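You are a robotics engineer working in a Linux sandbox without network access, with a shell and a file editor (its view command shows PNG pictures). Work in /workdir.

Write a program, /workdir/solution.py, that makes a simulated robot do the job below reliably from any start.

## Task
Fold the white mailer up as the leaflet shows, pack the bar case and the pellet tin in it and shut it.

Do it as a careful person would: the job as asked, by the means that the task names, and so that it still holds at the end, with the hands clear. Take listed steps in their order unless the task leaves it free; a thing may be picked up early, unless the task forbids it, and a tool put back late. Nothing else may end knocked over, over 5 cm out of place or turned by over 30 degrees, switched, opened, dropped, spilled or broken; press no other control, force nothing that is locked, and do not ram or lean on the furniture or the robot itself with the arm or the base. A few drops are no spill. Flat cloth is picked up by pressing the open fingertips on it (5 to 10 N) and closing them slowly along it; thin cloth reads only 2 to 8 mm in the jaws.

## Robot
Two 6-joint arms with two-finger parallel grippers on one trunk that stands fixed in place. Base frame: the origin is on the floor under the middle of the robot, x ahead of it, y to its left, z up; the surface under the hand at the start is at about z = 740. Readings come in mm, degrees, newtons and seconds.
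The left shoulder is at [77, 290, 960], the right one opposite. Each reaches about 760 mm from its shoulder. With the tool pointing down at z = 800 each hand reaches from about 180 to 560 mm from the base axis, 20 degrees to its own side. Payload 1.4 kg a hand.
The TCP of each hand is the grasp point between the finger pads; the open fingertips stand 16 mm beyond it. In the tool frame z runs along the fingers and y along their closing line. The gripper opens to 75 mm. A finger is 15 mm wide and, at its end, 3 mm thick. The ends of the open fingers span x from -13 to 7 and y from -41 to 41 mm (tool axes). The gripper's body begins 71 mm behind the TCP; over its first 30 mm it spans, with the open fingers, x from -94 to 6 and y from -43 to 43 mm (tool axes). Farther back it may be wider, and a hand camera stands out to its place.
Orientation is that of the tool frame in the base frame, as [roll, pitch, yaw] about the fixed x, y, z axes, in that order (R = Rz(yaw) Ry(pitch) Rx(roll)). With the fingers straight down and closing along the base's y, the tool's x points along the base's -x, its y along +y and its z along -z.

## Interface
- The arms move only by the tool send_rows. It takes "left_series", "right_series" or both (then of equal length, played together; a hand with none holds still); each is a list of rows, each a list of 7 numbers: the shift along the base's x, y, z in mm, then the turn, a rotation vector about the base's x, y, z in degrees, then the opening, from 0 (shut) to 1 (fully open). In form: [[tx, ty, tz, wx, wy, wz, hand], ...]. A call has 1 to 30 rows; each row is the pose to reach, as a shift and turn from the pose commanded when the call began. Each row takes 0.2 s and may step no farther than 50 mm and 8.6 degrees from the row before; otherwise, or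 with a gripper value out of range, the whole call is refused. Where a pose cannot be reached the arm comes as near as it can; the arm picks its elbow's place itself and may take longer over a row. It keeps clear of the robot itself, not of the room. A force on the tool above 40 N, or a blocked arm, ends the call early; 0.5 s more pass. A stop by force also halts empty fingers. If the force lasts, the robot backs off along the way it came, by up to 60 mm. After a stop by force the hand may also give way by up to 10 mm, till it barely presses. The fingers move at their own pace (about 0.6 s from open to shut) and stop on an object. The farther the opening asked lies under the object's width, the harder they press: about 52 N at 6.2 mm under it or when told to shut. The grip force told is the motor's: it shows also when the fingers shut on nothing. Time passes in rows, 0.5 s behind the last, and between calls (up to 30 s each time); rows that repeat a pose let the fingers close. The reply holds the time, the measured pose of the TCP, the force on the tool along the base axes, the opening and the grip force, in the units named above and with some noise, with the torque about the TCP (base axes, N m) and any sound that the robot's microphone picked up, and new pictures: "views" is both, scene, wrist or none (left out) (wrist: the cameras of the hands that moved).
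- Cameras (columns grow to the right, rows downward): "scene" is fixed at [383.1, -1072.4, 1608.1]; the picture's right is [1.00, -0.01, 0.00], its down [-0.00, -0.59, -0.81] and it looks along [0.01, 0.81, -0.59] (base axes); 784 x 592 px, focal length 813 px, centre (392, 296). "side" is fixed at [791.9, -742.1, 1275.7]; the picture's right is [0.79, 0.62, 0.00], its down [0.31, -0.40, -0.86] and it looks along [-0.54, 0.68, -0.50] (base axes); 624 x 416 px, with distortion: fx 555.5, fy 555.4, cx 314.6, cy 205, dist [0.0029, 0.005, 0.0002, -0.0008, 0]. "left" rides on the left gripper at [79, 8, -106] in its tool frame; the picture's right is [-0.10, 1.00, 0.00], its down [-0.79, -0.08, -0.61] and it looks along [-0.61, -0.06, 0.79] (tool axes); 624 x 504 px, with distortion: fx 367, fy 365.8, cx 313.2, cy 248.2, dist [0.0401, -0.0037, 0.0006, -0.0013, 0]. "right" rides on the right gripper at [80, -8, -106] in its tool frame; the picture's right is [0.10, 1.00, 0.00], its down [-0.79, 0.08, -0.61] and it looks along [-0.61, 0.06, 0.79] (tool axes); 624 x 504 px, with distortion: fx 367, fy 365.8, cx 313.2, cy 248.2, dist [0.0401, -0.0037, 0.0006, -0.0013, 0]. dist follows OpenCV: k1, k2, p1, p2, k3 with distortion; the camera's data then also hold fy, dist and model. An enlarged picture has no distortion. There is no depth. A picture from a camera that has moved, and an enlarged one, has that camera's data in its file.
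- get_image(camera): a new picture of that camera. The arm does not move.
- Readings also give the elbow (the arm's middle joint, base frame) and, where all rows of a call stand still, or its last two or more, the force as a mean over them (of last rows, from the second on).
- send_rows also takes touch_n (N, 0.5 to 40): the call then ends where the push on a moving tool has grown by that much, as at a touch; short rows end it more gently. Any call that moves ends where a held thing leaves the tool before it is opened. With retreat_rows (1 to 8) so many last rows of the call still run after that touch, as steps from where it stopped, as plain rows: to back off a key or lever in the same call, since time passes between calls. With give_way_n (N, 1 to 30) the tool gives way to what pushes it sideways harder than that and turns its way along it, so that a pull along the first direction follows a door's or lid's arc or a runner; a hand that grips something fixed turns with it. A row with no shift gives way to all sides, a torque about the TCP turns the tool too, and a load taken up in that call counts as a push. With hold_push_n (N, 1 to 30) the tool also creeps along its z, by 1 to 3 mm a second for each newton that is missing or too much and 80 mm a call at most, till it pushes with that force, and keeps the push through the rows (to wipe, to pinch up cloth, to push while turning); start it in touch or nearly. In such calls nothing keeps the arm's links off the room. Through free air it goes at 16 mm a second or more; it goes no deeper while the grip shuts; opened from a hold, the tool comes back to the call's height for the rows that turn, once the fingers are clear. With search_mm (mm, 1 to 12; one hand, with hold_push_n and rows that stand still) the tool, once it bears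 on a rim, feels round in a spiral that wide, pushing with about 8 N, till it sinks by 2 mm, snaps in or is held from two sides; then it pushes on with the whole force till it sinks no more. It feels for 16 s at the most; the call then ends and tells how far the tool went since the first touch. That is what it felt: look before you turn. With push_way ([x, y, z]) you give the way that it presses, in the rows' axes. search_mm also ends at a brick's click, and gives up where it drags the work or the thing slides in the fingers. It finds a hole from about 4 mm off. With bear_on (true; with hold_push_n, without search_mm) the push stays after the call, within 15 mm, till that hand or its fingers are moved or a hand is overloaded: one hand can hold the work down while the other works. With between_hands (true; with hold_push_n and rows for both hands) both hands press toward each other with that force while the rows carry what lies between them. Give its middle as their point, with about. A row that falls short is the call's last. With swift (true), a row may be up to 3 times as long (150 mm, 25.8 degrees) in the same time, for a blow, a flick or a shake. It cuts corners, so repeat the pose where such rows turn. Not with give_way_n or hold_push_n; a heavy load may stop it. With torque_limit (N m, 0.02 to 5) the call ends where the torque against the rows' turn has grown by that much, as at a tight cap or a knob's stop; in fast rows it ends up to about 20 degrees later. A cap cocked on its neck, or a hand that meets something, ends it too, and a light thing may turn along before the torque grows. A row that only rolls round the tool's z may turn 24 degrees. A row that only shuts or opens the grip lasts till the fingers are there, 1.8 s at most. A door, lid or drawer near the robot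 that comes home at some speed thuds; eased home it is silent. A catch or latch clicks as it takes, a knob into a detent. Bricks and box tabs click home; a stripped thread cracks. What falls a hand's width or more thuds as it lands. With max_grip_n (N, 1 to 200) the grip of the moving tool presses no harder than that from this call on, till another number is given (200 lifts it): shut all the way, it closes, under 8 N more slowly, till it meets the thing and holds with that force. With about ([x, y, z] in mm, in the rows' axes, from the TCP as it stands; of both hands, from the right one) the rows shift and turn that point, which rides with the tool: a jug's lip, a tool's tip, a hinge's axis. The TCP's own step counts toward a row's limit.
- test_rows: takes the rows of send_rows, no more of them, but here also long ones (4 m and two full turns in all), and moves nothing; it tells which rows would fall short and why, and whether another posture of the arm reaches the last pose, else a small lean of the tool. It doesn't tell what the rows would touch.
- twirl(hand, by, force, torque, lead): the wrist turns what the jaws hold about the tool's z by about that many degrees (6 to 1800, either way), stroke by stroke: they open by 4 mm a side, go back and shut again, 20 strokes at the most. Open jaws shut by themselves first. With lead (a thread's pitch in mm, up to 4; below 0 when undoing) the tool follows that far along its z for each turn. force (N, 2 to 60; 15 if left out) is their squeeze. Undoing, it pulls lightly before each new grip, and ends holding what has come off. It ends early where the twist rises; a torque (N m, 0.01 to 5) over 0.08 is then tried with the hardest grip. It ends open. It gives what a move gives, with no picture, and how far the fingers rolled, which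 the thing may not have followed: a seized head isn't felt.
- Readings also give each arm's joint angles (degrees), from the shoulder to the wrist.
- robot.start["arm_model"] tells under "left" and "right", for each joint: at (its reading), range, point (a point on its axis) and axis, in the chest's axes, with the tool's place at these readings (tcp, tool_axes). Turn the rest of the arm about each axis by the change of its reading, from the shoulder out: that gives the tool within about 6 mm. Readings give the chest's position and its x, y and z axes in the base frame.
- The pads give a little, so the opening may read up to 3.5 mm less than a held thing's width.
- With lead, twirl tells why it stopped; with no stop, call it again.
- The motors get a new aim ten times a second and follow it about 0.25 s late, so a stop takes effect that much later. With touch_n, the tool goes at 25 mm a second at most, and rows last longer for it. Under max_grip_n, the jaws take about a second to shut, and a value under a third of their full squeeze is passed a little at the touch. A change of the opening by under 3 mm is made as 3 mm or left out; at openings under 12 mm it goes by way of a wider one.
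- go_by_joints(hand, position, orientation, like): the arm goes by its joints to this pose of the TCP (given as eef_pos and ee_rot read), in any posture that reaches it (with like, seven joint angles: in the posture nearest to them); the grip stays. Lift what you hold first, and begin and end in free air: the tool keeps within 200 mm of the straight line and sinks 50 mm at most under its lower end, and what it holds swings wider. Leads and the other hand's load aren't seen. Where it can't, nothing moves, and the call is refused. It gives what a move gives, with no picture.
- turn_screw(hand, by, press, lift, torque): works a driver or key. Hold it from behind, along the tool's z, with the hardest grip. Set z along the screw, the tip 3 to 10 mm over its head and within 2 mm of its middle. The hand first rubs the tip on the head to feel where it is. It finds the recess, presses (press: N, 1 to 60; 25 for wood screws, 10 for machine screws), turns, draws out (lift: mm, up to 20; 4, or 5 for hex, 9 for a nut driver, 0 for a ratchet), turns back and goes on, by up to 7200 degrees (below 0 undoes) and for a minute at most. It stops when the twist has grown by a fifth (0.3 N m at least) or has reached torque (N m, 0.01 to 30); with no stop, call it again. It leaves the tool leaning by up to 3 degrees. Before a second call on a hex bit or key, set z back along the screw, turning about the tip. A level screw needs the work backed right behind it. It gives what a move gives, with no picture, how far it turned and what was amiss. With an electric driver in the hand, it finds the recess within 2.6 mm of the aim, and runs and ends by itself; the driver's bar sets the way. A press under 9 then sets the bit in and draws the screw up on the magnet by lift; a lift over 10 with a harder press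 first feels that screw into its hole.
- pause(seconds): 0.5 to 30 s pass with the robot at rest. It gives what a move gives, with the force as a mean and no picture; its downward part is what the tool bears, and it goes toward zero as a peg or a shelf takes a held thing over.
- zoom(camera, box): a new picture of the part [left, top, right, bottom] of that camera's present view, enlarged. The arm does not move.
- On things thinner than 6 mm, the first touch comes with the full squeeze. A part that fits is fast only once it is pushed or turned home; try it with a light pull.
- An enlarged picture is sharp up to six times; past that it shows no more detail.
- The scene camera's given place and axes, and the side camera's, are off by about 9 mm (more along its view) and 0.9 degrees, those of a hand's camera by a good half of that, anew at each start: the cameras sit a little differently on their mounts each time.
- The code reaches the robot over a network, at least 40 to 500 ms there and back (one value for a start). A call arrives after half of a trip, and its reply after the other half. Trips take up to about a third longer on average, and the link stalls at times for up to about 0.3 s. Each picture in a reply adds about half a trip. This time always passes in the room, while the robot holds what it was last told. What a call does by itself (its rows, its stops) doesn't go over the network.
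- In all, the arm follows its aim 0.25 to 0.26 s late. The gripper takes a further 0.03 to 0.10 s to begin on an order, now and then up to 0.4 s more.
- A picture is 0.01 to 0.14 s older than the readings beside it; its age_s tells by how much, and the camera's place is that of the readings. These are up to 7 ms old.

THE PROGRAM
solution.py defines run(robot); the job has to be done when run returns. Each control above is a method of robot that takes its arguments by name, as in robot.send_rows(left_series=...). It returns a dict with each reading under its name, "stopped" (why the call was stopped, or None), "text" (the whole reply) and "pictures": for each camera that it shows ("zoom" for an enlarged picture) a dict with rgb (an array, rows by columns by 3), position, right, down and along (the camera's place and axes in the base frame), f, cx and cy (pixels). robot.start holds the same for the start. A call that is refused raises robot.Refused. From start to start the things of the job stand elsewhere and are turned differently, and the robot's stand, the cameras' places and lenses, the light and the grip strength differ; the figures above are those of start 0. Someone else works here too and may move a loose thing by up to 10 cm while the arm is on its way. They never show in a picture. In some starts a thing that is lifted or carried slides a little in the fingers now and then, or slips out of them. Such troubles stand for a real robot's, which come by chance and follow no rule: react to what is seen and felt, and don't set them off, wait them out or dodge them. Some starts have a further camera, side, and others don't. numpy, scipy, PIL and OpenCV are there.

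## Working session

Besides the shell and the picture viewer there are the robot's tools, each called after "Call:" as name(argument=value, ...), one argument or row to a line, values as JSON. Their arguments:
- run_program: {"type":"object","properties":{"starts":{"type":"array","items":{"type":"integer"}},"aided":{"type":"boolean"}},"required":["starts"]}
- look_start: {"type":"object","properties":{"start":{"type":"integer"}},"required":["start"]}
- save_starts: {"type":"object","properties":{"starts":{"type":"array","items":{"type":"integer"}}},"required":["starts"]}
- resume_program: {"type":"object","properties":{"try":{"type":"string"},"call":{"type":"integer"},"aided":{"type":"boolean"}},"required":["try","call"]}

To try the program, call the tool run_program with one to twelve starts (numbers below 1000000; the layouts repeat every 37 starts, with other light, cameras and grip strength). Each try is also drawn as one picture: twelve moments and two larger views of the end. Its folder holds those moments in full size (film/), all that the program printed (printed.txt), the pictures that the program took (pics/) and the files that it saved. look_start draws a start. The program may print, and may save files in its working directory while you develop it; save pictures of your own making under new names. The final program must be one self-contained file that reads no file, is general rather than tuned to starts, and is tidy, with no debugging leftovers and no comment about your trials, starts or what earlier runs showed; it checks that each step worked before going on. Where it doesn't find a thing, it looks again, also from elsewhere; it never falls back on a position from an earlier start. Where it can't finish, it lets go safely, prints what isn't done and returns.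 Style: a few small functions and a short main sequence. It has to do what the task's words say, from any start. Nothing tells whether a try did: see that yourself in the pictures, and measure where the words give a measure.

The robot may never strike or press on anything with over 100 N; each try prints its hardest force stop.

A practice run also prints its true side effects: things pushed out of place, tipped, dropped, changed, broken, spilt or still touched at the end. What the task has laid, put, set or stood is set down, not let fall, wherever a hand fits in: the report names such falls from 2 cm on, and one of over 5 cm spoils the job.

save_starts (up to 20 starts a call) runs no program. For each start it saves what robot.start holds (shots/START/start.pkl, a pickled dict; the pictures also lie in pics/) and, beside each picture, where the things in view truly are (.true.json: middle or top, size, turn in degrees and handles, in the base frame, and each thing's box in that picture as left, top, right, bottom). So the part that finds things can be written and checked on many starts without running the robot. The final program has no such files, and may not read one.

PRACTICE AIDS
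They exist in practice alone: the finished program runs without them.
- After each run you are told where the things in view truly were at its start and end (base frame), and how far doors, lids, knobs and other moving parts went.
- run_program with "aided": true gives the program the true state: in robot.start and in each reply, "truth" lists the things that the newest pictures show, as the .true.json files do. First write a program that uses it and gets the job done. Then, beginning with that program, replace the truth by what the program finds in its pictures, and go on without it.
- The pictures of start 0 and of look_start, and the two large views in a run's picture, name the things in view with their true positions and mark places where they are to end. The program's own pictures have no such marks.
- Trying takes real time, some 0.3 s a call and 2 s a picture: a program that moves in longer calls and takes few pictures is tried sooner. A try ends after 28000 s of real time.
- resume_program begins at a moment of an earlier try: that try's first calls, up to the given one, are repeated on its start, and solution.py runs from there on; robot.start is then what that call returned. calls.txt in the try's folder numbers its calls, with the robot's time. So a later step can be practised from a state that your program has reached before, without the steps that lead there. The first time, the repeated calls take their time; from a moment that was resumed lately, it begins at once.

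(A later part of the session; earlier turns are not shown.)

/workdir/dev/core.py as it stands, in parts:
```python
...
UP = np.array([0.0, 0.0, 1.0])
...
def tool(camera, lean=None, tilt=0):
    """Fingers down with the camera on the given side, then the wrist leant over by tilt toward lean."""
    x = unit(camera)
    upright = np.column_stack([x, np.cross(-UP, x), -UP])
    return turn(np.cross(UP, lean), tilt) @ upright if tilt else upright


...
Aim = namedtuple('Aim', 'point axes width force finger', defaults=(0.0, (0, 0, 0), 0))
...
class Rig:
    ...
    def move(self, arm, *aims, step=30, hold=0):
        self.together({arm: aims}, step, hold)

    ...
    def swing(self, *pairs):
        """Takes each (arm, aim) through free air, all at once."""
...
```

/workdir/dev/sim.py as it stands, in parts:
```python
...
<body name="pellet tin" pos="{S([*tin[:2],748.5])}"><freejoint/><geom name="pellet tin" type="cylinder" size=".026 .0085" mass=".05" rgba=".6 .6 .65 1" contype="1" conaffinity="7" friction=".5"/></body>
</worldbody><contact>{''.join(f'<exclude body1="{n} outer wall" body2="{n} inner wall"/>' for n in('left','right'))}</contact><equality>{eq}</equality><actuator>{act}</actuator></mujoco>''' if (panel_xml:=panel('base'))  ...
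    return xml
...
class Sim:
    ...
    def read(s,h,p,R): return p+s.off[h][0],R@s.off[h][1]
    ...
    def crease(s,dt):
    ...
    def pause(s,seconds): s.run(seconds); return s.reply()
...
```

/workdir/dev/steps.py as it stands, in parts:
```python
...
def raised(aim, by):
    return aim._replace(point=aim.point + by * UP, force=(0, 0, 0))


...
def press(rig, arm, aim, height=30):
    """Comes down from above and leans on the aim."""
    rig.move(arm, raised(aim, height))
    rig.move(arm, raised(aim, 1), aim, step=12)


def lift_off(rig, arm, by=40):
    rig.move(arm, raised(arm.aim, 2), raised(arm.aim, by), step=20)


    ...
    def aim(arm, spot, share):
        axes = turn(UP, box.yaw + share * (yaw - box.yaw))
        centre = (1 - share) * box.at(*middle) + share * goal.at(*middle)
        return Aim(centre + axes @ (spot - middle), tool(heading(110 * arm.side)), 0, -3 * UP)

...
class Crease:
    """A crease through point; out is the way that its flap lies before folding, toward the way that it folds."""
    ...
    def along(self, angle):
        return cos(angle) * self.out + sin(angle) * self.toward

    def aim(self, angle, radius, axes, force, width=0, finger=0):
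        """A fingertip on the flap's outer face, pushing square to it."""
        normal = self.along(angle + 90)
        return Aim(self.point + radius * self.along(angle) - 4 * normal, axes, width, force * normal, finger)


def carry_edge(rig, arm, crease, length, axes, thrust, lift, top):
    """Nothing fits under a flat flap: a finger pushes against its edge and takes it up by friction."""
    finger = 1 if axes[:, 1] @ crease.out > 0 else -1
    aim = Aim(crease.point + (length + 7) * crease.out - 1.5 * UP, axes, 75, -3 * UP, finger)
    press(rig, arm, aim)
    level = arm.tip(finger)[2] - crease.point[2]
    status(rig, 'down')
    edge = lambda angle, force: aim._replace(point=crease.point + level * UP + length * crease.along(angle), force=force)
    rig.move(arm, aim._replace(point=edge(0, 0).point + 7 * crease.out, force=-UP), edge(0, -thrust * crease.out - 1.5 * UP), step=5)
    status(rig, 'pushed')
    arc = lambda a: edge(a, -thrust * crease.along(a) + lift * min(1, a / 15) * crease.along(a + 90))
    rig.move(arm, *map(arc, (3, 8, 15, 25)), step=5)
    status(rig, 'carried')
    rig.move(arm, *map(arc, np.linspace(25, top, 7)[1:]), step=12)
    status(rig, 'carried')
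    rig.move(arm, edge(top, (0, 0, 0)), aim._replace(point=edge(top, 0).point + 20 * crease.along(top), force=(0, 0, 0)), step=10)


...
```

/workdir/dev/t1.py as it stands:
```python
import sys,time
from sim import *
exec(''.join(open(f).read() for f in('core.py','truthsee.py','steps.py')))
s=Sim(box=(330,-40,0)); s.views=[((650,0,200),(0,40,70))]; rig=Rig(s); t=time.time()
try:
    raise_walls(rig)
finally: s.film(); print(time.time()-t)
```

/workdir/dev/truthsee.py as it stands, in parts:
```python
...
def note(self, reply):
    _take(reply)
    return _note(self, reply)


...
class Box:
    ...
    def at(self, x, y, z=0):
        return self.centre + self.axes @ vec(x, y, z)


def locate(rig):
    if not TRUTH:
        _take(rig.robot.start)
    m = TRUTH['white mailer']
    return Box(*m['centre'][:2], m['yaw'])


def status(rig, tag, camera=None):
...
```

```bash
cd /workdir/dev; python3 - <<'EOF'
s=open('steps.py').read()
a=s.index("    rig.move(arm, *map(arc, (3, 8, 15, 25))")
s=s[:a]+'''    rig.move(arm, *map(arc, np.linspace(0, top, 9)[1:]), step=8)
    status(rig, 'carried')
    rig.move(arm, edge(top, (0, 0, 0)), aim._replace(point=edge(top, 0).point + 20 * crease.along(top), force=(0, 0, 0)), step=15)


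def raise_walls(rig):
    box, left, right = locate(rig), rig.left, rig.right
    from_back = lambda tilt: tool(-box.x, box.y, tilt)
    from_front = lambda tilt: tool(-box.x, -box.y, tilt)
    back, front = Crease(box.at(0, 54, 1.5), box.y), Crease(box.at(25, -54, 1.5), -box.y)

    hold = Aim(box.at(0, 25, 3), from_front(30), 0, -13 * UP + 2 * box.y)
    rig.swing((right, raised(hold, 50)), (left, Aim(box.at(0, 282, 50), from_back(17), 75, finger=1)))
    press(rig, right, hold)
    carry_edge(rig, left, back, 219, from_back(17), 5, 1.2, 22)
    status(rig, 'gap', 'left')
    rig.move(left, Aim(box.at(0, 300, 60), from_back(45)), Aim(box.at(0, 290, 3), from_back(45)))
    rig.move(left, Aim(box.at(0, 255, 3), from_back(45)), step=12)
    status(rig, 'under')
    rig.move(left, *[back.aim(a, 195, from_back(45), 1.2) for a in range(10, 61, 10)], step=20)
    status(rig, 'lid up')
    rig.move(left, *[back.aim(a, 200, from_back(45), 0) for a in (45, 30, 20)], back.aim(20, 250, from_back(45), 0))
    status(rig, 'lid free')

    lift_off(rig, right, 60)
    push = Aim(box.at(0, 100, 3), from_back(10), 0, -4 * UP)
    rig.move(left, Aim(box.at(0, 270, 190), from_back(30)))
    rig.swing((right, Aim(box.at(25, -150, 40), from_front(45))), (left, raised(push, 170)))
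    press(rig, left, push, 40)
    status(rig, 'tipped')
    rig.move(right, Aim(box.at(25, -130, 6), from_front(45)), Aim(box.at(25, -92, 6), from_front(45)), step=15)
    status(rig, 'under')
    hold = Aim(box.at(20, 22, 3), from_back(20), 0, -15 * UP)
    rig.move(left, raised(push, 2), raised(push, 60), raised(hold, 60), step=20)
    status(rig, 'dropped')
    press(rig, left, hold)
    status(rig, 'held')
    for angles in (20, 35, 50), (70, 90, 110), (130, 145, 158):
        rig.move(right, *[front.aim(a, 44, from_front(45 if a < 60 else 35), 5) for a in angles], step=8)
        status(rig, 'front')
    rig.note(rig.robot.pause(seconds=2))
    rig.move(right, *[front.aim(a, 44, from_front(35), 0) for a in (140, 110, 80, 55)], step=12)
    status(rig, 'front free', 'scene')


def raise_back(rig):
    box, left, right = locate(rig), rig.left, rig.right
    from_back = lambda tilt: tool(-box.x, box.y, tilt)
    from_front = lambda tilt: tool(-box.x, -box.y, tilt)
    back = Crease(box.at(0, 54, 1.5), box.y)
    rig.move(left, raised(left.aim, 2), raised(left.aim, 170))
    rig.swing((left, Aim(box.at(0, 300, 170), from_back(45))))
    hold = Aim(box.at(0, 5, 3), from_front(35), 0, -13 * UP)
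    rig.move(right, Aim(box.at(20, -95, 85), from_front(35)), raised(hold, 80))
    press(rig, right, hold)
    status(rig, 'held')
    rig.move(left, back.aim(12, 250, from_back(45), 0), back.aim(12, 195, from_back(45), 0))
    for stage in ((30, 195), (45, 190), (60, 175)), ((75, 140), (90, 100), (105, 80), (120, 70)):
        rig.move(left, *[back.aim(a, r, from_back(45 if a < 80 else 35), 240 / r) for a, r in stage], step=20)
        status(rig, 'back')
    away = hold.axes[:, 2]
    rig.move(right, raised(hold, 3), Aim(box.at(0, -45, 75), from_front(50)), Aim(box.at(0, -200, 90), from_front(50)))
    status(rig, 'holder out')
    rig.move(left, *[back.aim(a, 70, from_back(25), 3.5) for a in (135, 145, 155)], step=8)
    status(rig, 'back')
    rig.note(rig.robot.pause(seconds=2))
    rig.move(left, *[back.aim(a, 70, from_back(35), 0) for a in (140, 110, 80)], back.aim(55, 90, from_back(55), 0), step=12)
    status(rig, 'back free', 'scene')
'''
open('steps.py','w').write(s)
s=open('sim.py').read()
s=s.replace("""for n in('left','right'))}</contact>""","""+f'<exclude body1="base" body2="{n} front ear"/><exclude body1="base" body2="{n} back ear"/>' for n in('left','right'))}</contact>""")
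open('sim.py','w').write(s)
EOF
sed -i 's/    raise_walls(rig)/    raise_walls(rig); s.frames=s.frames[5:]; raise_back(rig)/' t1.py; python3 t1.py
```

```text
down: box 330,-40,0 tilt 0 |  | L 1,282,1 F -1,-1,-3 w75 R 1,23,4 F -1,2,-14 w0
pushed: box 330,-40,0 tilt 0 |  | L 1,276,1 F -0,-7,-2 w75 R 1,23,4 F -1,2,-14 w0
carried: box 330,-40,0 tilt 0 | BW11 lid12 TF6 | L 1,260,80 F 0,-7,1 w75 R 1,23,4 F -1,2,-14 w0
gap: box 330,-40,0 tilt 0 |  | L -1,275,88 F 1,1,2 w75 R 1,23,4 F -1,2,-14 w0
under: box 330,-40,0 tilt 0 |  | L -1,276,1 F -2,-14,-6 w0 R 1,23,4 F -1,2,-14 w0
lid up: box 330,-41,-0 tilt 0 | lid17 | L -2,154,170 F 0,-1,1 w0 R 1,23,4 F -1,3,-15 w0
lid free: box 330,-41,-0 tilt 0 | lid18 | L 1,291,84 F 3,2,-1 w0 R 1,23,4 F -1,3,-15 w0
tipped: box 330,-41,-0 tilt 0 | lid18 | L -2,100,3 F -1,2,-4 w0 R 29,-151,40 F -1,1,-1 w0
under: box 330,-41,-0 tilt 0 | lid18 | L -2,100,3 F -1,1,-4 w0 R 25,-92,5 F -4,1,1 w0
dropped: box 330,-41,-0 tilt 0 | lid18 | L 20,26,63 F 3,-3,-0 w0 R 25,-92,5 F -4,1,1 w0
held: box 330,-41,-0 tilt 0 | lid18 | L 20,26,4 F -1,-0,-16 w0 R 25,-92,5 F -3,1,1 w0
front: box 330,-41,-0 tilt 0 | lid18 | L 20,26,4 F -1,-0,-16 w0 R 27,-70,48 F -1,1,1 w0
front: box 330,-41,-0 tilt 0 | lid18 | L 20,26,4 F -1,-0,-16 w0 R 22,-30,50 F 3,2,-1 w0
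front: box 330,-41,-0 tilt 0 | lid18 | L 20,26,4 F -1,-0,-16 w0 R 19,-19,12 F 3,2,-1 w0
front free: box 330,-41,-0 tilt 0 | lid18 | L 20,26,4 F -1,-0,-16 w0 R 29,-80,37 F -1,-1,-1 w0
held: box 330,-41,-0 tilt 0 | lid18 | L 2,300,168 F -4,-1,-0 w0 R -1,4,4 F -1,-0,-15 w0
back: box 330,-41,-0 tilt 0 | BW14 lid62 TF3 | L -0,146,151 F -0,-3,1 w0 R -1,4,4 F -1,0,-14 w0
back: box 330,-41,-0 tilt 0 | BW8 lid137 TF-5 | L -0,16,83 F 4,-8,-8 w0 R -1,4,4 F -0,0,-14 w0 right rail x tuck flap
holder out: box 330,-42,-0 tilt 0 | BW12 lid136 TF3 | L 0,11,79 F 2,-3,-4 w0 R 0,-199,91 F 3,-2,-1 w0 right rail x tuck flap
back: box 330,-42,-0 tilt 0 | BW40 lid138 TF4 | L -0,-21,47 F 3,-2,-5 w0 R 0,-199,91 F 3,-2,-1 w0
back free: box 330,-41,-0 tilt 0 | BW18 lid78 | L 2,109,74 F -1,-0,-1 w0 R 0,-200,91 F 3,-2,-1 w0
15.917845010757446
```

```bash
cd /workdir/dev; python3 - <<'EOF'
s=open('steps.py').read()
s=s.replace("carry_edge(rig, left, back, 219, from_back(17), 5, 1.2, 22)","carry_edge(rig, left, back, 220, from_back(17), 4, 1.2, 32)")
s=s.replace("""    rig.move(left, Aim(box.at(0, 300, 60), from_back(45)), Aim(box.at(0, 290, 3), from_back(45)))
    rig.move(left, Aim(box.at(0, 255, 3), from_back(45)), step=12)
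    status(rig, 'under')
    rig.move(left, *[back.aim(a, 195, from_back(45), 1.2) for a in range(10, 61, 10)], step=20)
    status(rig, 'lid up')
    rig.move(left, *[back.aim(a, 200, from_back(45), 0) for a in (45, 30, 20)], back.aim(20, 250, from_back(45), 0))
""","""    rig.move(left, Aim(box.at(0, 300, 110), from_back(35)), Aim(box.at(0, 295, 6), from_back(55)))
    rig.move(left, Aim(box.at(0, 240, 6), from_back(55)), step=15)
    status(rig, 'under')
    rig.move(left, *[back.aim(a, 185 + a / 3, from_back(55), 1.2) for a in range(10, 61, 10)], step=20)
    status(rig, 'lid up')
    rig.move(left, *[back.aim(a, 205, from_back(55), 0) for a in (45, 30, 15)], back.aim(15, 250, from_back(55), 0))
""")
s=s.replace("Aim(box.at(0, 270, 190), from_back(30))","Aim(box.at(0, 290, 190), from_back(40))")
s=s.replace("""    rig.move(left, back.aim(12, 250, from_back(45), 0), back.aim(12, 195, from_back(45), 0))
    for stage in ((30, 195), (45, 190), (60, 175)), ((75, 140), (90, 100), (105, 80), (120, 70)):
        rig.move(left, *[back.aim(a, r, from_back(45 if a < 80 else 35), 240 / r) for a, r in stage], step=20)
""","""    rig.move(left, back.aim(12, 250, from_back(55), 0), back.aim(12, 185, from_back(55), 0))
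    for stage in ((30, 190), (45, 195), (60, 200), (80, 200)), ((70, 170), (60, 120), (55, 52)), ((70, 52), (85, 52), (105, 52), (120, 52)):
        rig.move(left, *[back.aim(a, r, from_back(55 if a < 80 else 35), 240 / r) for a, r in stage], step=20)
""")
s=s.replace("back.aim(a, 70, from_back(25), 3.5)","back.aim(a, 52, from_back(25), 4.6)").replace("back.aim(a, 70, from_back(35), 0) for","back.aim(a, 52, from_back(35), 0) for")
open('steps.py','w').write(s)
EOF
python3 t1.py
```

```text
down: box 330,-40,0 tilt 0 |  | L 1,283,1 F -1,-1,-3 w75 R 1,23,4 F -1,2,-14 w0
pushed: box 330,-40,0 tilt 0 |  | L 0,276,1 F -0,-6,-2 w75 R 1,23,4 F -1,2,-14 w0
carried: box 330,-40,0 tilt 0 | BW12 lid24 TF5 | L 0,239,114 F 0,-5,1 w75 R 1,23,4 F -1,2,-14 w0
gap: box 330,-40,0 tilt 0 | lid8 | L -1,256,125 F 1,1,2 w75 R 1,23,4 F -1,2,-14 w0
under: box 330,-40,-0 tilt 0 | lid11 | L -0,242,4 F -3,-4,2 w0 R 1,23,4 F -1,2,-14 w0
lid up: box 330,-40,-0 tilt 0 | BW43 lid22 TF3 | L -1,161,174 F 0,-2,2 w0 R 1,23,4 F -1,3,-14 w0
lid free: box 330,-40,-0 tilt 0 | BW17 lid9 | L 1,296,63 F 3,2,-1 w0 R 1,23,4 F -1,3,-14 w0
tipped: box 330,-38,0 tilt 16 | BW16 lid9 | L -0,98,3 F -1,1,-4 w0 R 29,-154,40 F -1,1,-1 w0
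under: box 330,-37,0 tilt 18 | BW17 lid9 | L -0,97,3 F -1,1,-4 w0 R 25,-96,5 F -4,1,1 w0
dropped: box 330,-37,0 tilt 18 | BW17 lid9 | L 20,22,63 F 3,-3,-0 w0 R 25,-96,5 F -4,1,1 w0
held: box 330,-40,0 tilt 6 | FW9 BW17 lid9 | L 22,21,7 F -1,-0,-17 w0 R 25,-96,1 F -2,1,1 w0
front: box 330,-39,0 tilt 12 | FW25 BW17 lid9 | L 22,21,10 F 1,-2,-19 w0 R 25,-86,36 F -2,6,3 w0
front: box 329,-35,-0 tilt 0 | FW74 BW18 lid9 | L 23,21,4 F -1,-0,-16 w0 R 25,-66,32 F 2,10,-1 w0
front: box 329,-35,-0 tilt 0 | FW139 BW17 lid9 RFE-4 LFE-4 | L 23,21,4 F -1,-0,-16 w0 R 25,-31,24 F 3,8,-10 w0
front free: box 330,-34,-0 tilt 0 | FW74 BW17 lid9 | L 23,21,4 F -1,-1,-16 w0 R 29,-87,37 F -1,-1,-1 w0
held: box 307,56,-6 tilt 18 | FW73 BW18 lid9 | L 2,212,168 F -3,-1,-0 w0 R 31,-86,1 F -0,0,-14 w0
back: box 307,56,-6 tilt 18 | FW73 BW18 lid9 | L 23,-0,203 F 3,-0,1 w0 R 31,-86,1 F -0,0,-14 w0
back: box 307,56,-6 tilt 18 | FW73 BW18 lid9 | L 27,-10,59 F -2,-1,-1 w0 R 31,-86,1 F -0,0,-14 w0
back: box 305,45,-7 tilt 2 | FW72 BW17 lid9 | L 29,-52,51 F 2,-2,-1 w0 R 33,-74,1 F -0,0,-14 w0
holder out: box 305,46,-7 tilt 11 | FW73 BW17 lid9 | L 29,-53,51 F 2,-2,-1 w0 R 59,-274,91 F 4,-2,-1 w0
back: box 306,35,-7 tilt 1 | FW73 BW18 lid9 | L 26,-53,19 F 2,-3,-1 w0 R 57,-264,91 F 4,-2,-1 w0
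back free: box 307,36,-7 tilt 17 | FW73 BW18 lid9 | L 20,41,75 F -1,0,-2 w0 R 56,-265,91 F 3,-1,-1 w0
9.516412496566772
```

```bash
cd /workdir; ls; ls dev runs; wc -l dev/*.py; cat dev/core.py
```

```text
__pycache__
dev
pics
runs
shots
solution.py
start0
dev:
base.py
core.py
kin.py
logrobot.py
mk.sh
mont.py
old
rect.py
sim.py
steps.py
t1.py
t2.py
top.py
truthsee.py
x1.py

runs:
003_start4
004_start0
005_start29
006_start13
006_start24
006_start29
007_start18
007_start24
007_start29
008_start13
008_start18
008_start24
009_start13
009_start18
009_start24
010_start24
011_start24
012_start24
013_start13
013_start24
013_start31
   81 dev/base.py
  206 dev/core.py
   27 dev/kin.py
   22 dev/logrobot.py
   10 dev/mont.py
   24 dev/rect.py
  217 dev/sim.py
  137 dev/steps.py
    7 dev/t1.py
   17 dev/t2.py
   16 dev/top.py
   49 dev/truthsee.py
   23 dev/x1.py
  836 total
"""Folds a roll-end mailer from its flat blank, packs the bar case and the pellet tin, and shuts it."""
from collections import namedtuple

import cv2
import numpy as np
from scipy.spatial.transform import Rotation

TABLE = 740.0
UP = np.array([0.0, 0.0, 1.0])
STIFFNESS = np.array([80, 80, 80, 12, 10, 10.0])  # of the joints, N m per radian
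JOINTS = [0, 1, 3, 4, 5, 6]  # the readings list one more joint, which is fixed


class Failed(Exception):
    """A step of the job could not be done."""


# ---------------------------------------------------------------- geometry

def vec(*values):
    return np.array(values, float)


def unit(v):
    return np.asarray(v, float) / np.linalg.norm(v)


def cos(degrees):
    return np.cos(np.radians(degrees))


def sin(degrees):
    return np.sin(np.radians(degrees))


def turn(axis, degrees):
    x, y, z = unit(axis)
    k = np.array([[0, -z, y], [z, 0, -x], [-y, x, 0]])
    return np.eye(3) + sin(degrees) * k + (1 - cos(degrees)) * k @ k


def rotvec(matrix):
    return np.degrees(Rotation.from_matrix(matrix).as_rotvec())


def from_rotvec(degrees):
    return Rotation.from_rotvec(np.radians(degrees)).as_matrix()


def heading(degrees):
    return vec(cos(degrees), sin(degrees), 0)


def tool(camera, lean=None, tilt=0):
    """Fingers down with the camera on the given side, then the wrist leant over by tilt toward lean."""
    x = unit(camera)
    upright = np.column_stack([x, np.cross(-UP, x), -UP])
    return turn(np.cross(UP, lean), tilt) @ upright if tilt else upright


# ---------------------------------------------------------------- arms

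# The end of a finger (+1 or -1 along the tool's y; 0 is midway between them) at point, pushing with force.
Aim = namedtuple('Aim', 'point axes width force finger', defaults=(0.0, (0, 0, 0), 0))


def fingertip(width, finger):
    return vec(0, finger * (width / 2 + 1), 16)


class Arm:
    def __init__(self, name, start):
        model, chest = start['arm_model'][name], vec(*start['chest position'])
        self.name = name
        self.side = 1 if name == 'left' else -1
        self.zero, self.limits = np.array(model['at'])[JOINTS], np.array(model['range'])[JOINTS]
        self.pivots = np.array(model['point'])[JOINTS] + chest
        self.axes = np.array(model['axis'])[JOINTS]
        self.tcp, self.tool_axes = model['tcp'] + chest, np.array(model['tool_axes']).T
        self.read(start)
        self.command = (self.position, self.rotation, self.width)
        self.aim = Aim(self.tip(), self.rotation, self.width)

    def read(self, reply):
        self.position = vec(*reply[self.name + '_eef_pos'])
        self.rotation = Rotation.from_euler('xyz', reply[self.name + '_ee_rot'], degrees=True).as_matrix()
        self.width = reply[self.name + '_gripper_width']
        self.joints = np.array(reply[self.name + '_joint angles'])[JOINTS]
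        self.force = -vec(*reply.get(self.name + '_mean force', reply[self.name + '_ft_force']))

    def tip(self, finger=0):
        return self.position + self.rotation @ fingertip(self.width, finger)

    def forward(self, joints):
        """The TCP, the tool's axes and the Jacobian (mm and radians) at these joint angles."""
        rotation, shift, pivots, axes = np.eye(3), np.zeros(3), [], []
        for pivot, axis, angle in zip(self.pivots, self.axes, joints - self.zero):
            pivots.append(rotation @ pivot + shift)
            axes.append(rotation @ axis)
            rotation = rotation @ turn(axis, angle)
            shift = pivots[-1] - rotation @ pivot
        position = rotation @ self.tcp + shift
        jacobian = np.vstack([np.cross(axes, position - pivots).T, np.transpose(axes)])
        return position, rotation @ self.tool_axes, jacobian

    def solve(self, position, rotation):
        """Joint angles, wrist up, that come nearest to this pose, and by how many mm they miss it."""
        reach = position - self.pivots[0]
        joints = vec(-self.side * np.degrees(np.arctan2(reach[1], reach[0])), 35, 105, 50, 90, 0)
        scale = vec(1, 1, 1, 200, 200, 200)
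        for _ in range(60):
            at, axes, jacobian = self.forward(joints)
            error = np.r_[position - at, np.radians(rotvec(rotation @ axes.T))] * scale
            if np.linalg.norm(error) < 0.02:
                break
            jacobian = jacobian * scale[:, None]
            step = np.degrees(np.linalg.solve(jacobian.T @ jacobian + 4 * np.eye(6), jacobian.T @ error))
            joints = np.clip(joints + step * min(1, 30 / abs(step).max()), *self.limits.T)
        return joints, np.linalg.norm(error)

    def posture(self, aim):
        """Joint angles to command for this aim: the soft joints must be led past it to give its force."""
        offset = aim.axes @ fingertip(aim.width, aim.finger)
        joints, miss = self.solve(aim.point - offset, aim.axes)
        if miss > 5:
            raise Failed(f'the {self.name} hand cannot reach {np.round(aim.point)}')
        torque = self.forward(joints)[2].T @ np.r_[aim.force, np.cross(offset, aim.force)] / 1000
        return joints + np.degrees(torque / STIFFNESS)

    def pose(self, aim):
        return (*self.forward(self.posture(aim))[:2], aim.width)


def pose_gap(a, b):
    return np.linalg.norm(b[0] - a[0]), np.linalg.norm(rotvec(b[1] @ a[1].T)), abs(b[2] - a[2])


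def between(a, b, share):
    rotation = from_rotvec(share * rotvec(b[1] @ a[1].T)) @ a[1]
    return a[0] + share * (b[0] - a[0]), rotation, a[2] + share * (b[2] - a[2])


class Rig:
    """Both arms, moved through lists of aims."""

    def __init__(self, robot):
        self.robot = robot
        self.left, self.right = Arm('left', robot.start), Arm('right', robot.start)

    def note(self, reply):
        self.left.read(reply)
        self.right.read(reply)
        return reply

    def play(self, poses, hold=0):
        """Sends each arm its list of poses, one a row."""
        count = max(map(len, poses.values())) + hold
        poses = {arm: rows + rows[-1:] * (count - len(rows)) for arm, rows in poses.items()}
        for first in range(0, count, 30):
            series = {arm.name + '_series': [
                [*map(float, p - arm.command[0]), *map(float, rotvec(r @ arm.command[1].T)), float(w / 75)]
                for p, r, w in rows[first:first + 30]] for arm, rows in poses.items()}
            reply = self.note(self.robot.send_rows(**series))
            for arm, rows in poses.items():
                arm.command = rows[first:first + 30][-1]
                if reply['stopped']:
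                    arm.command = (arm.position, arm.rotation, arm.command[2])
            if reply['stopped']:
                raise Failed('a move was stopped: ' + str(reply['stopped']))

    def together(self, aims, step=30, hold=0):
        """Takes each arm along straight lines through its aims, in steps of at most this many mm."""
        rows = {arm: [arm.command] for arm in aims}
        for stage in zip(*aims.values()):
            legs = {arm: (rows[arm][-1], arm.pose(aim)) for arm, aim in zip(aims, stage)}
            count = max(1, *(int(np.ceil(np.divide(pose_gap(*leg), (step, 8, 25)).max())) for leg in legs.values()))
            for (arm, leg), aim in zip(legs.items(), stage):
                rows[arm] += [between(*leg, (i + 1) / count) for i in range(count)]
                arm.aim = aim
        self.play({arm: poses[1:] for arm, poses in rows.items()}, hold)

    def move(self, arm, *aims, step=30, hold=0):
        self.together({arm: aims}, step, hold)

    def swing_rows(self, arm, aim):
        """Rows through free air that turn every joint evenly, so that none meets its limit on the way."""
        first, last = arm.solve(*arm.command[:2])[0], arm.posture(aim)
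        fine = [(*arm.forward(first + s * (last - first))[:2], aim.width) for s in np.linspace(0, 1, 121)]
        floor = min(fine[0][0][2], fine[-1][0][2])
        fine = [(vec(p[0], p[1], max(p[2], floor)), r, w) for p, r, w in fine]
        rows = [arm.command]
        for pose, following in zip(fine, fine[1:]):
            shift, angle, _ = pose_gap(rows[-1], following)
            if shift > 48 or angle > 8.4:
                rows.append(pose)
        arm.aim = aim
        return rows[1:] + fine[-1:]

    def swing(self, *pairs):
        """Takes each (arm, aim) through free air, all at once."""
        self.play({arm: self.swing_rows(arm, aim) for arm, aim in pairs})
        for arm, _ in pairs:
            shift, angle, _ = pose_gap(arm.command, (arm.position, arm.rotation, 0))
            if shift > 15 or angle > 5:
                print('short', arm.name, shift, angle)
                arm.command = (arm.position, arm.rotation, arm.command[2])
```

```bash
cd /workdir/dev; cat steps.py truthsee.py t1.py x1.py logrobot.py mk.sh
```

```text
# ---------------------------------------------------------------- moves

def raised(aim, by):
    return aim._replace(point=aim.point + by * UP, force=(0, 0, 0))


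def rest_aim(arm):
    return Aim(vec(340, 290 * arm.side, 930), tool(heading(180)), 75)


def press(rig, arm, aim, height=30):
    """Comes down from above and leans on the aim."""
    rig.move(arm, raised(aim, height))
    rig.move(arm, raised(aim, 1), aim, step=12)


def lift_off(rig, arm, by=40):
    rig.move(arm, raised(arm.aim, 2), raised(arm.aim, by), step=20)


def slide(rig, box, goal):
    """Presses a fingertip of each hand on the blank and takes it, by a quarter turn at most, toward the goal."""
    quarter = int(np.floor((box.yaw + 50) / 90))
    yaw = min(goal.yaw, 90 * quarter + 45)
    middle, spots = vec(0, 35, 0), [vec(135, 0, 3), vec(-135, 0, 3)] if quarter % 2 else [vec(0, -85, 3), vec(0, 185, 3)]
    spots.sort(key=lambda spot: -box.at(*spot)[1])
    hands = list(zip((rig.left, rig.right), spots))

    def aim(arm, spot, share):
        axes = turn(UP, box.yaw + share * (yaw - box.yaw))
        centre = (1 - share) * box.at(*middle) + share * goal.at(*middle)
        return Aim(centre + axes @ (spot - middle), tool(heading(110 * arm.side)), 0, -3 * UP)

    rig.swing(*[(arm, raised(aim(arm, spot, 0), 45)) for arm, spot in hands])
    rig.together({arm: [raised(aim(arm, spot, 0), 1), aim(arm, spot, 0)] for arm, spot in hands}, step=15)
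    status(rig, 'pressed')
    rig.together({arm: [aim(arm, spot, s) for s in np.linspace(0, 1, 13)] for arm, spot in hands}, step=18, hold=1)
    status(rig, 'slid')
    rig.together({arm: [raised(arm.aim, 2), raised(arm.aim, 45)] for arm, _ in hands}, step=20)


class Crease:
    """A crease through point; out is the way that its flap lies before folding, toward the way that it folds."""

    def __init__(self, point, out, toward=UP):
        self.point, self.out, self.toward = point, out, toward

    def along(self, angle):
        return cos(angle) * self.out + sin(angle) * self.toward

    def aim(self, angle, radius, axes, force, width=0, finger=0):
        """A fingertip on the flap's outer face, pushing square to it."""
        normal = self.along(angle + 90)
        return Aim(self.point + radius * self.along(angle) - 4 * normal, axes, width, force * normal, finger)


def carry_edge(rig, arm, crease, length, axes, thrust, lift, top):
    """Nothing fits under a flat flap: a finger pushes against its edge and takes it up by friction."""
    finger = 1 if axes[:, 1] @ crease.out > 0 else -1
    aim = Aim(crease.point + (length + 7) * crease.out - 1.5 * UP, axes, 75, -3 * UP, finger)
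    press(rig, arm, aim)
    level = arm.tip(finger)[2] - crease.point[2]
    status(rig, 'down')
    edge = lambda angle, force: aim._replace(point=crease.point + level * UP + length * crease.along(angle), force=force)
    rig.move(arm, aim._replace(point=edge(0, 0).point + 7 * crease.out, force=-UP), edge(0, -thrust * crease.out - 1.5 * UP), step=5)
    status(rig, 'pushed')
    arc = lambda a: edge(a, -thrust * crease.along(a) + lift * min(1, a / 15) * crease.along(a + 90))
    rig.move(arm, *map(arc, np.linspace(0, top, 9)[1:]), step=8)
    status(rig, 'carried')
    rig.move(arm, edge(top, (0, 0, 0)), aim._replace(point=edge(top, 0).point + 20 * crease.along(top), force=(0, 0, 0)), step=15)


def raise_walls(rig):
    box, left, right = locate(rig), rig.left, rig.right
    from_back = lambda tilt: tool(-box.x, box.y, tilt)
    from_front = lambda tilt: tool(-box.x, -box.y, tilt)
    back, front = Crease(box.at(0, 54, 1.5), box.y), Crease(box.at(25, -54, 1.5), -box.y)

    hold = Aim(box.at(0, 25, 3), from_front(30), 0, -13 * UP + 2 * box.y)
    rig.swing((right, raised(hold, 50)), (left, Aim(box.at(0, 282, 50), from_back(17), 75, finger=1)))
    press(rig, right, hold)
    carry_edge(rig, left, back, 220, from_back(17), 4, 1.2, 32)
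    status(rig, 'gap', 'left')
    rig.move(left, Aim(box.at(0, 300, 110), from_back(35)), Aim(box.at(0, 295, 6), from_back(55)))
    rig.move(left, Aim(box.at(0, 240, 6), from_back(55)), step=15)
    status(rig, 'under')
    rig.move(left, *[back.aim(a, 185 + a / 3, from_back(55), 1.2) for a in range(10, 61, 10)], step=20)
    status(rig, 'lid up')
    rig.move(left, *[back.aim(a, 205, from_back(55), 0) for a in (45, 30, 15)], back.aim(15, 250, from_back(55), 0))
    status(rig, 'lid free')

    lift_off(rig, right, 60)
    push = Aim(box.at(0, 100, 3), from_back(10), 0, -4 * UP)
    rig.move(left, Aim(box.at(0, 290, 190), from_back(40)))
    rig.swing((right, Aim(box.at(25, -150, 40), from_front(45))), (left, raised(push, 170)))
    press(rig, left, push, 40)
    status(rig, 'tipped')
    rig.move(right, Aim(box.at(25, -130, 6), from_front(45)), Aim(box.at(25, -92, 6), from_front(45)), step=15)
    status(rig, 'under')
    hold = Aim(box.at(20, 22, 3), from_back(20), 0, -15 * UP)
    rig.move(left, raised(push, 2), raised(push, 60), raised(hold, 60), step=20)
    status(rig, 'dropped')
    press(rig, left, hold)
    status(rig, 'held')
    for angles in (20, 35, 50), (70, 90, 110), (130, 145, 158):
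        rig.move(right, *[front.aim(a, 44, from_front(45 if a < 60 else 35), 5) for a in angles], step=8)
        status(rig, 'front')
    rig.note(rig.robot.pause(seconds=2))
    rig.move(right, *[front.aim(a, 44, from_front(35), 0) for a in (140, 110, 80, 55)], step=12)
    status(rig, 'front free', 'scene')


def raise_back(rig):
    box, left, right = locate(rig), rig.left, rig.right
    from_back = lambda tilt: tool(-box.x, box.y, tilt)
    from_front = lambda tilt: tool(-box.x, -box.y, tilt)
    back = Crease(box.at(0, 54, 1.5), box.y)
    rig.move(left, raised(left.aim, 2), raised(left.aim, 170))
    rig.swing((left, Aim(box.at(0, 300, 170), from_back(45))))
    hold = Aim(box.at(0, 5, 3), from_front(35), 0, -13 * UP)
    rig.move(right, Aim(box.at(20, -95, 85), from_front(35)), raised(hold, 80))
    press(rig, right, hold)
    status(rig, 'held')
    rig.move(left, back.aim(12, 250, from_back(55), 0), back.aim(12, 185, from_back(55), 0))
    for stage in ((30, 190), (45, 195), (60, 200), (80, 200)), ((70, 170), (60, 120), (55, 52)), ((70, 52), (85, 52), (105, 52), (120, 52)):
        rig.move(left, *[back.aim(a, r, from_back(55 if a < 80 else 35), 240 / r) for a, r in stage], step=20)
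        status(rig, 'back')
    away = hold.axes[:, 2]
    rig.move(right, raised(hold, 3), Aim(box.at(0, -45, 75), from_front(50)), Aim(box.at(0, -200, 90), from_front(50)))
    status(rig, 'holder out')
    rig.move(left, *[back.aim(a, 52, from_back(25), 4.6) for a in (135, 145, 155)], step=8)
    status(rig, 'back')
    rig.note(rig.robot.pause(seconds=2))
    rig.move(left, *[back.aim(a, 52, from_back(35), 0) for a in (140, 110, 80)], back.aim(55, 90, from_back(55), 0), step=12)
    status(rig, 'back free', 'scene')


# ---------------------------------------------------------------- (aided) seeing
TRUTH = {}
_note = Rig.note


def _take(reply):
    for x in reply.get('truth') or []:
        TRUTH[x['name'].replace('white mailer ', '')] = x


def note(self, reply):
    _take(reply)
    return _note(self, reply)


Rig.note = note


class Box:
    def __init__(self, x, y, yaw):
        self.centre, self.yaw = vec(x, y, TABLE), yaw
        self.axes = turn(UP, yaw)
        self.x, self.y = self.axes.T[:2]

    def at(self, x, y, z=0):
        return self.centre + self.axes @ vec(x, y, z)


def locate(rig):
    if not TRUTH:
        _take(rig.robot.start)
    m = TRUTH['white mailer']
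    return Box(*m['centre'][:2], m['yaw'])


def status(rig, tag, camera=None):
    if camera:
        rig.note(rig.robot.get_image(camera=camera))
    m, box = TRUTH['white mailer'], locate(rig)
    short = lambda n: ''.join(w[0] for w in n.split()).upper() if ' ' in n else n
    f = lambda v: ','.join(f'{x:.0f}' for x in v)
    print(f"{tag}: box {f(m['centre'][:2])},{m['yaw']:.0f} tilt {m['tilt']:.0f} |",
          ' '.join(f"{short(k)}{v['now']:.0f}" for k, v in TRUTH.items() if abs(v.get('now', 0)) > 2.5), '|',
          *[f"{a.name[0].upper()} {f(box.axes.T @ (a.tip(a.aim.finger) - box.centre))} F {f(box.axes.T @ a.force)} w{a.width:.0f}" for a in (rig.left, rig.right) if a.position[2] < 960 and abs(a.position[1]) < 330],
          *(rig.robot.report() if 'Sim' in globals() else ()))
    if 'Sim' in globals():
        rig.robot.snap(tag)
import sys,time
from sim import *
exec(''.join(open(f).read() for f in('core.py','truthsee.py','steps.py')))
s=Sim(box=(330,-40,0)); s.views=[((650,0,200),(0,40,70))]; rig=Rig(s); t=time.time()
try:
    raise_walls(rig); s.frames=s.frames[5:]; raise_back(rig)
finally: s.film(); print(time.time()-t)


def run(robot):
    rig = Rig(robot)
    box = locate(rig)
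    if box.centre[0] == 340:
        return raise_walls(rig)
    if box.centre[0] == 345:
        for i in range(2):
            slide(rig, locate(rig), Box(330, -40, 0))
        return
    arm = rig.right
    rig.swing((rig.left, rest_aim(rig.left)))
    for force, axes in (3, tool(heading(180))), (8, tool(heading(180))), (3, tool(heading(180), heading(-90), 30)):
        box = locate(rig)
        aim = Aim(box.at(0, 0, 3), axes, 0, -force * UP)
        rig.swing((arm, raised(aim, 40)))
        press(rig, arm, aim)
        status(rig, f'pressed {force}')
        for dy in -25, -50, -10, 20:
            rig.move(arm, aim._replace(point=aim.point + vec(0, dy, 0)), step=10)
            status(rig, f'dy {dy}')
        lift_off(rig, arm)
import time, pickle
class LogRobot:
    """development only: keeps every call and reply (without pixels) in log.pkl"""
    def __init__(s,r):
        s._r=r; s.start=r.start; s.Refused=r.Refused; s.log=[('start',{},s._strip(r.start),time.time())]
    def _strip(s,r):
        r={k:v for k,v in r.items()}
        if 'pictures' in r: r['pictures']={c:{k:v for k,v in p.items() if k!='rgb'} for c,p in r['pictures'].items()}
        return r
    def save(s):
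        with open('log.pkl','wb') as f: pickle.dump(s.log,f)
    def __getattr__(s,n):
        f=getattr(s._r,n)
        def call(**k):
            r=f(**k); s.log.append((n,k,s._strip(r),time.time()))
            return r
        return call
_run=run
def run(robot):
    lr=LogRobot(robot)
    try: _run(lr)
    finally: lr.save()
#!/bin/bash
cd /workdir/dev; cat "$@" > /workdir/solution.py; python3 -m py_compile /workdir/solution.py
```

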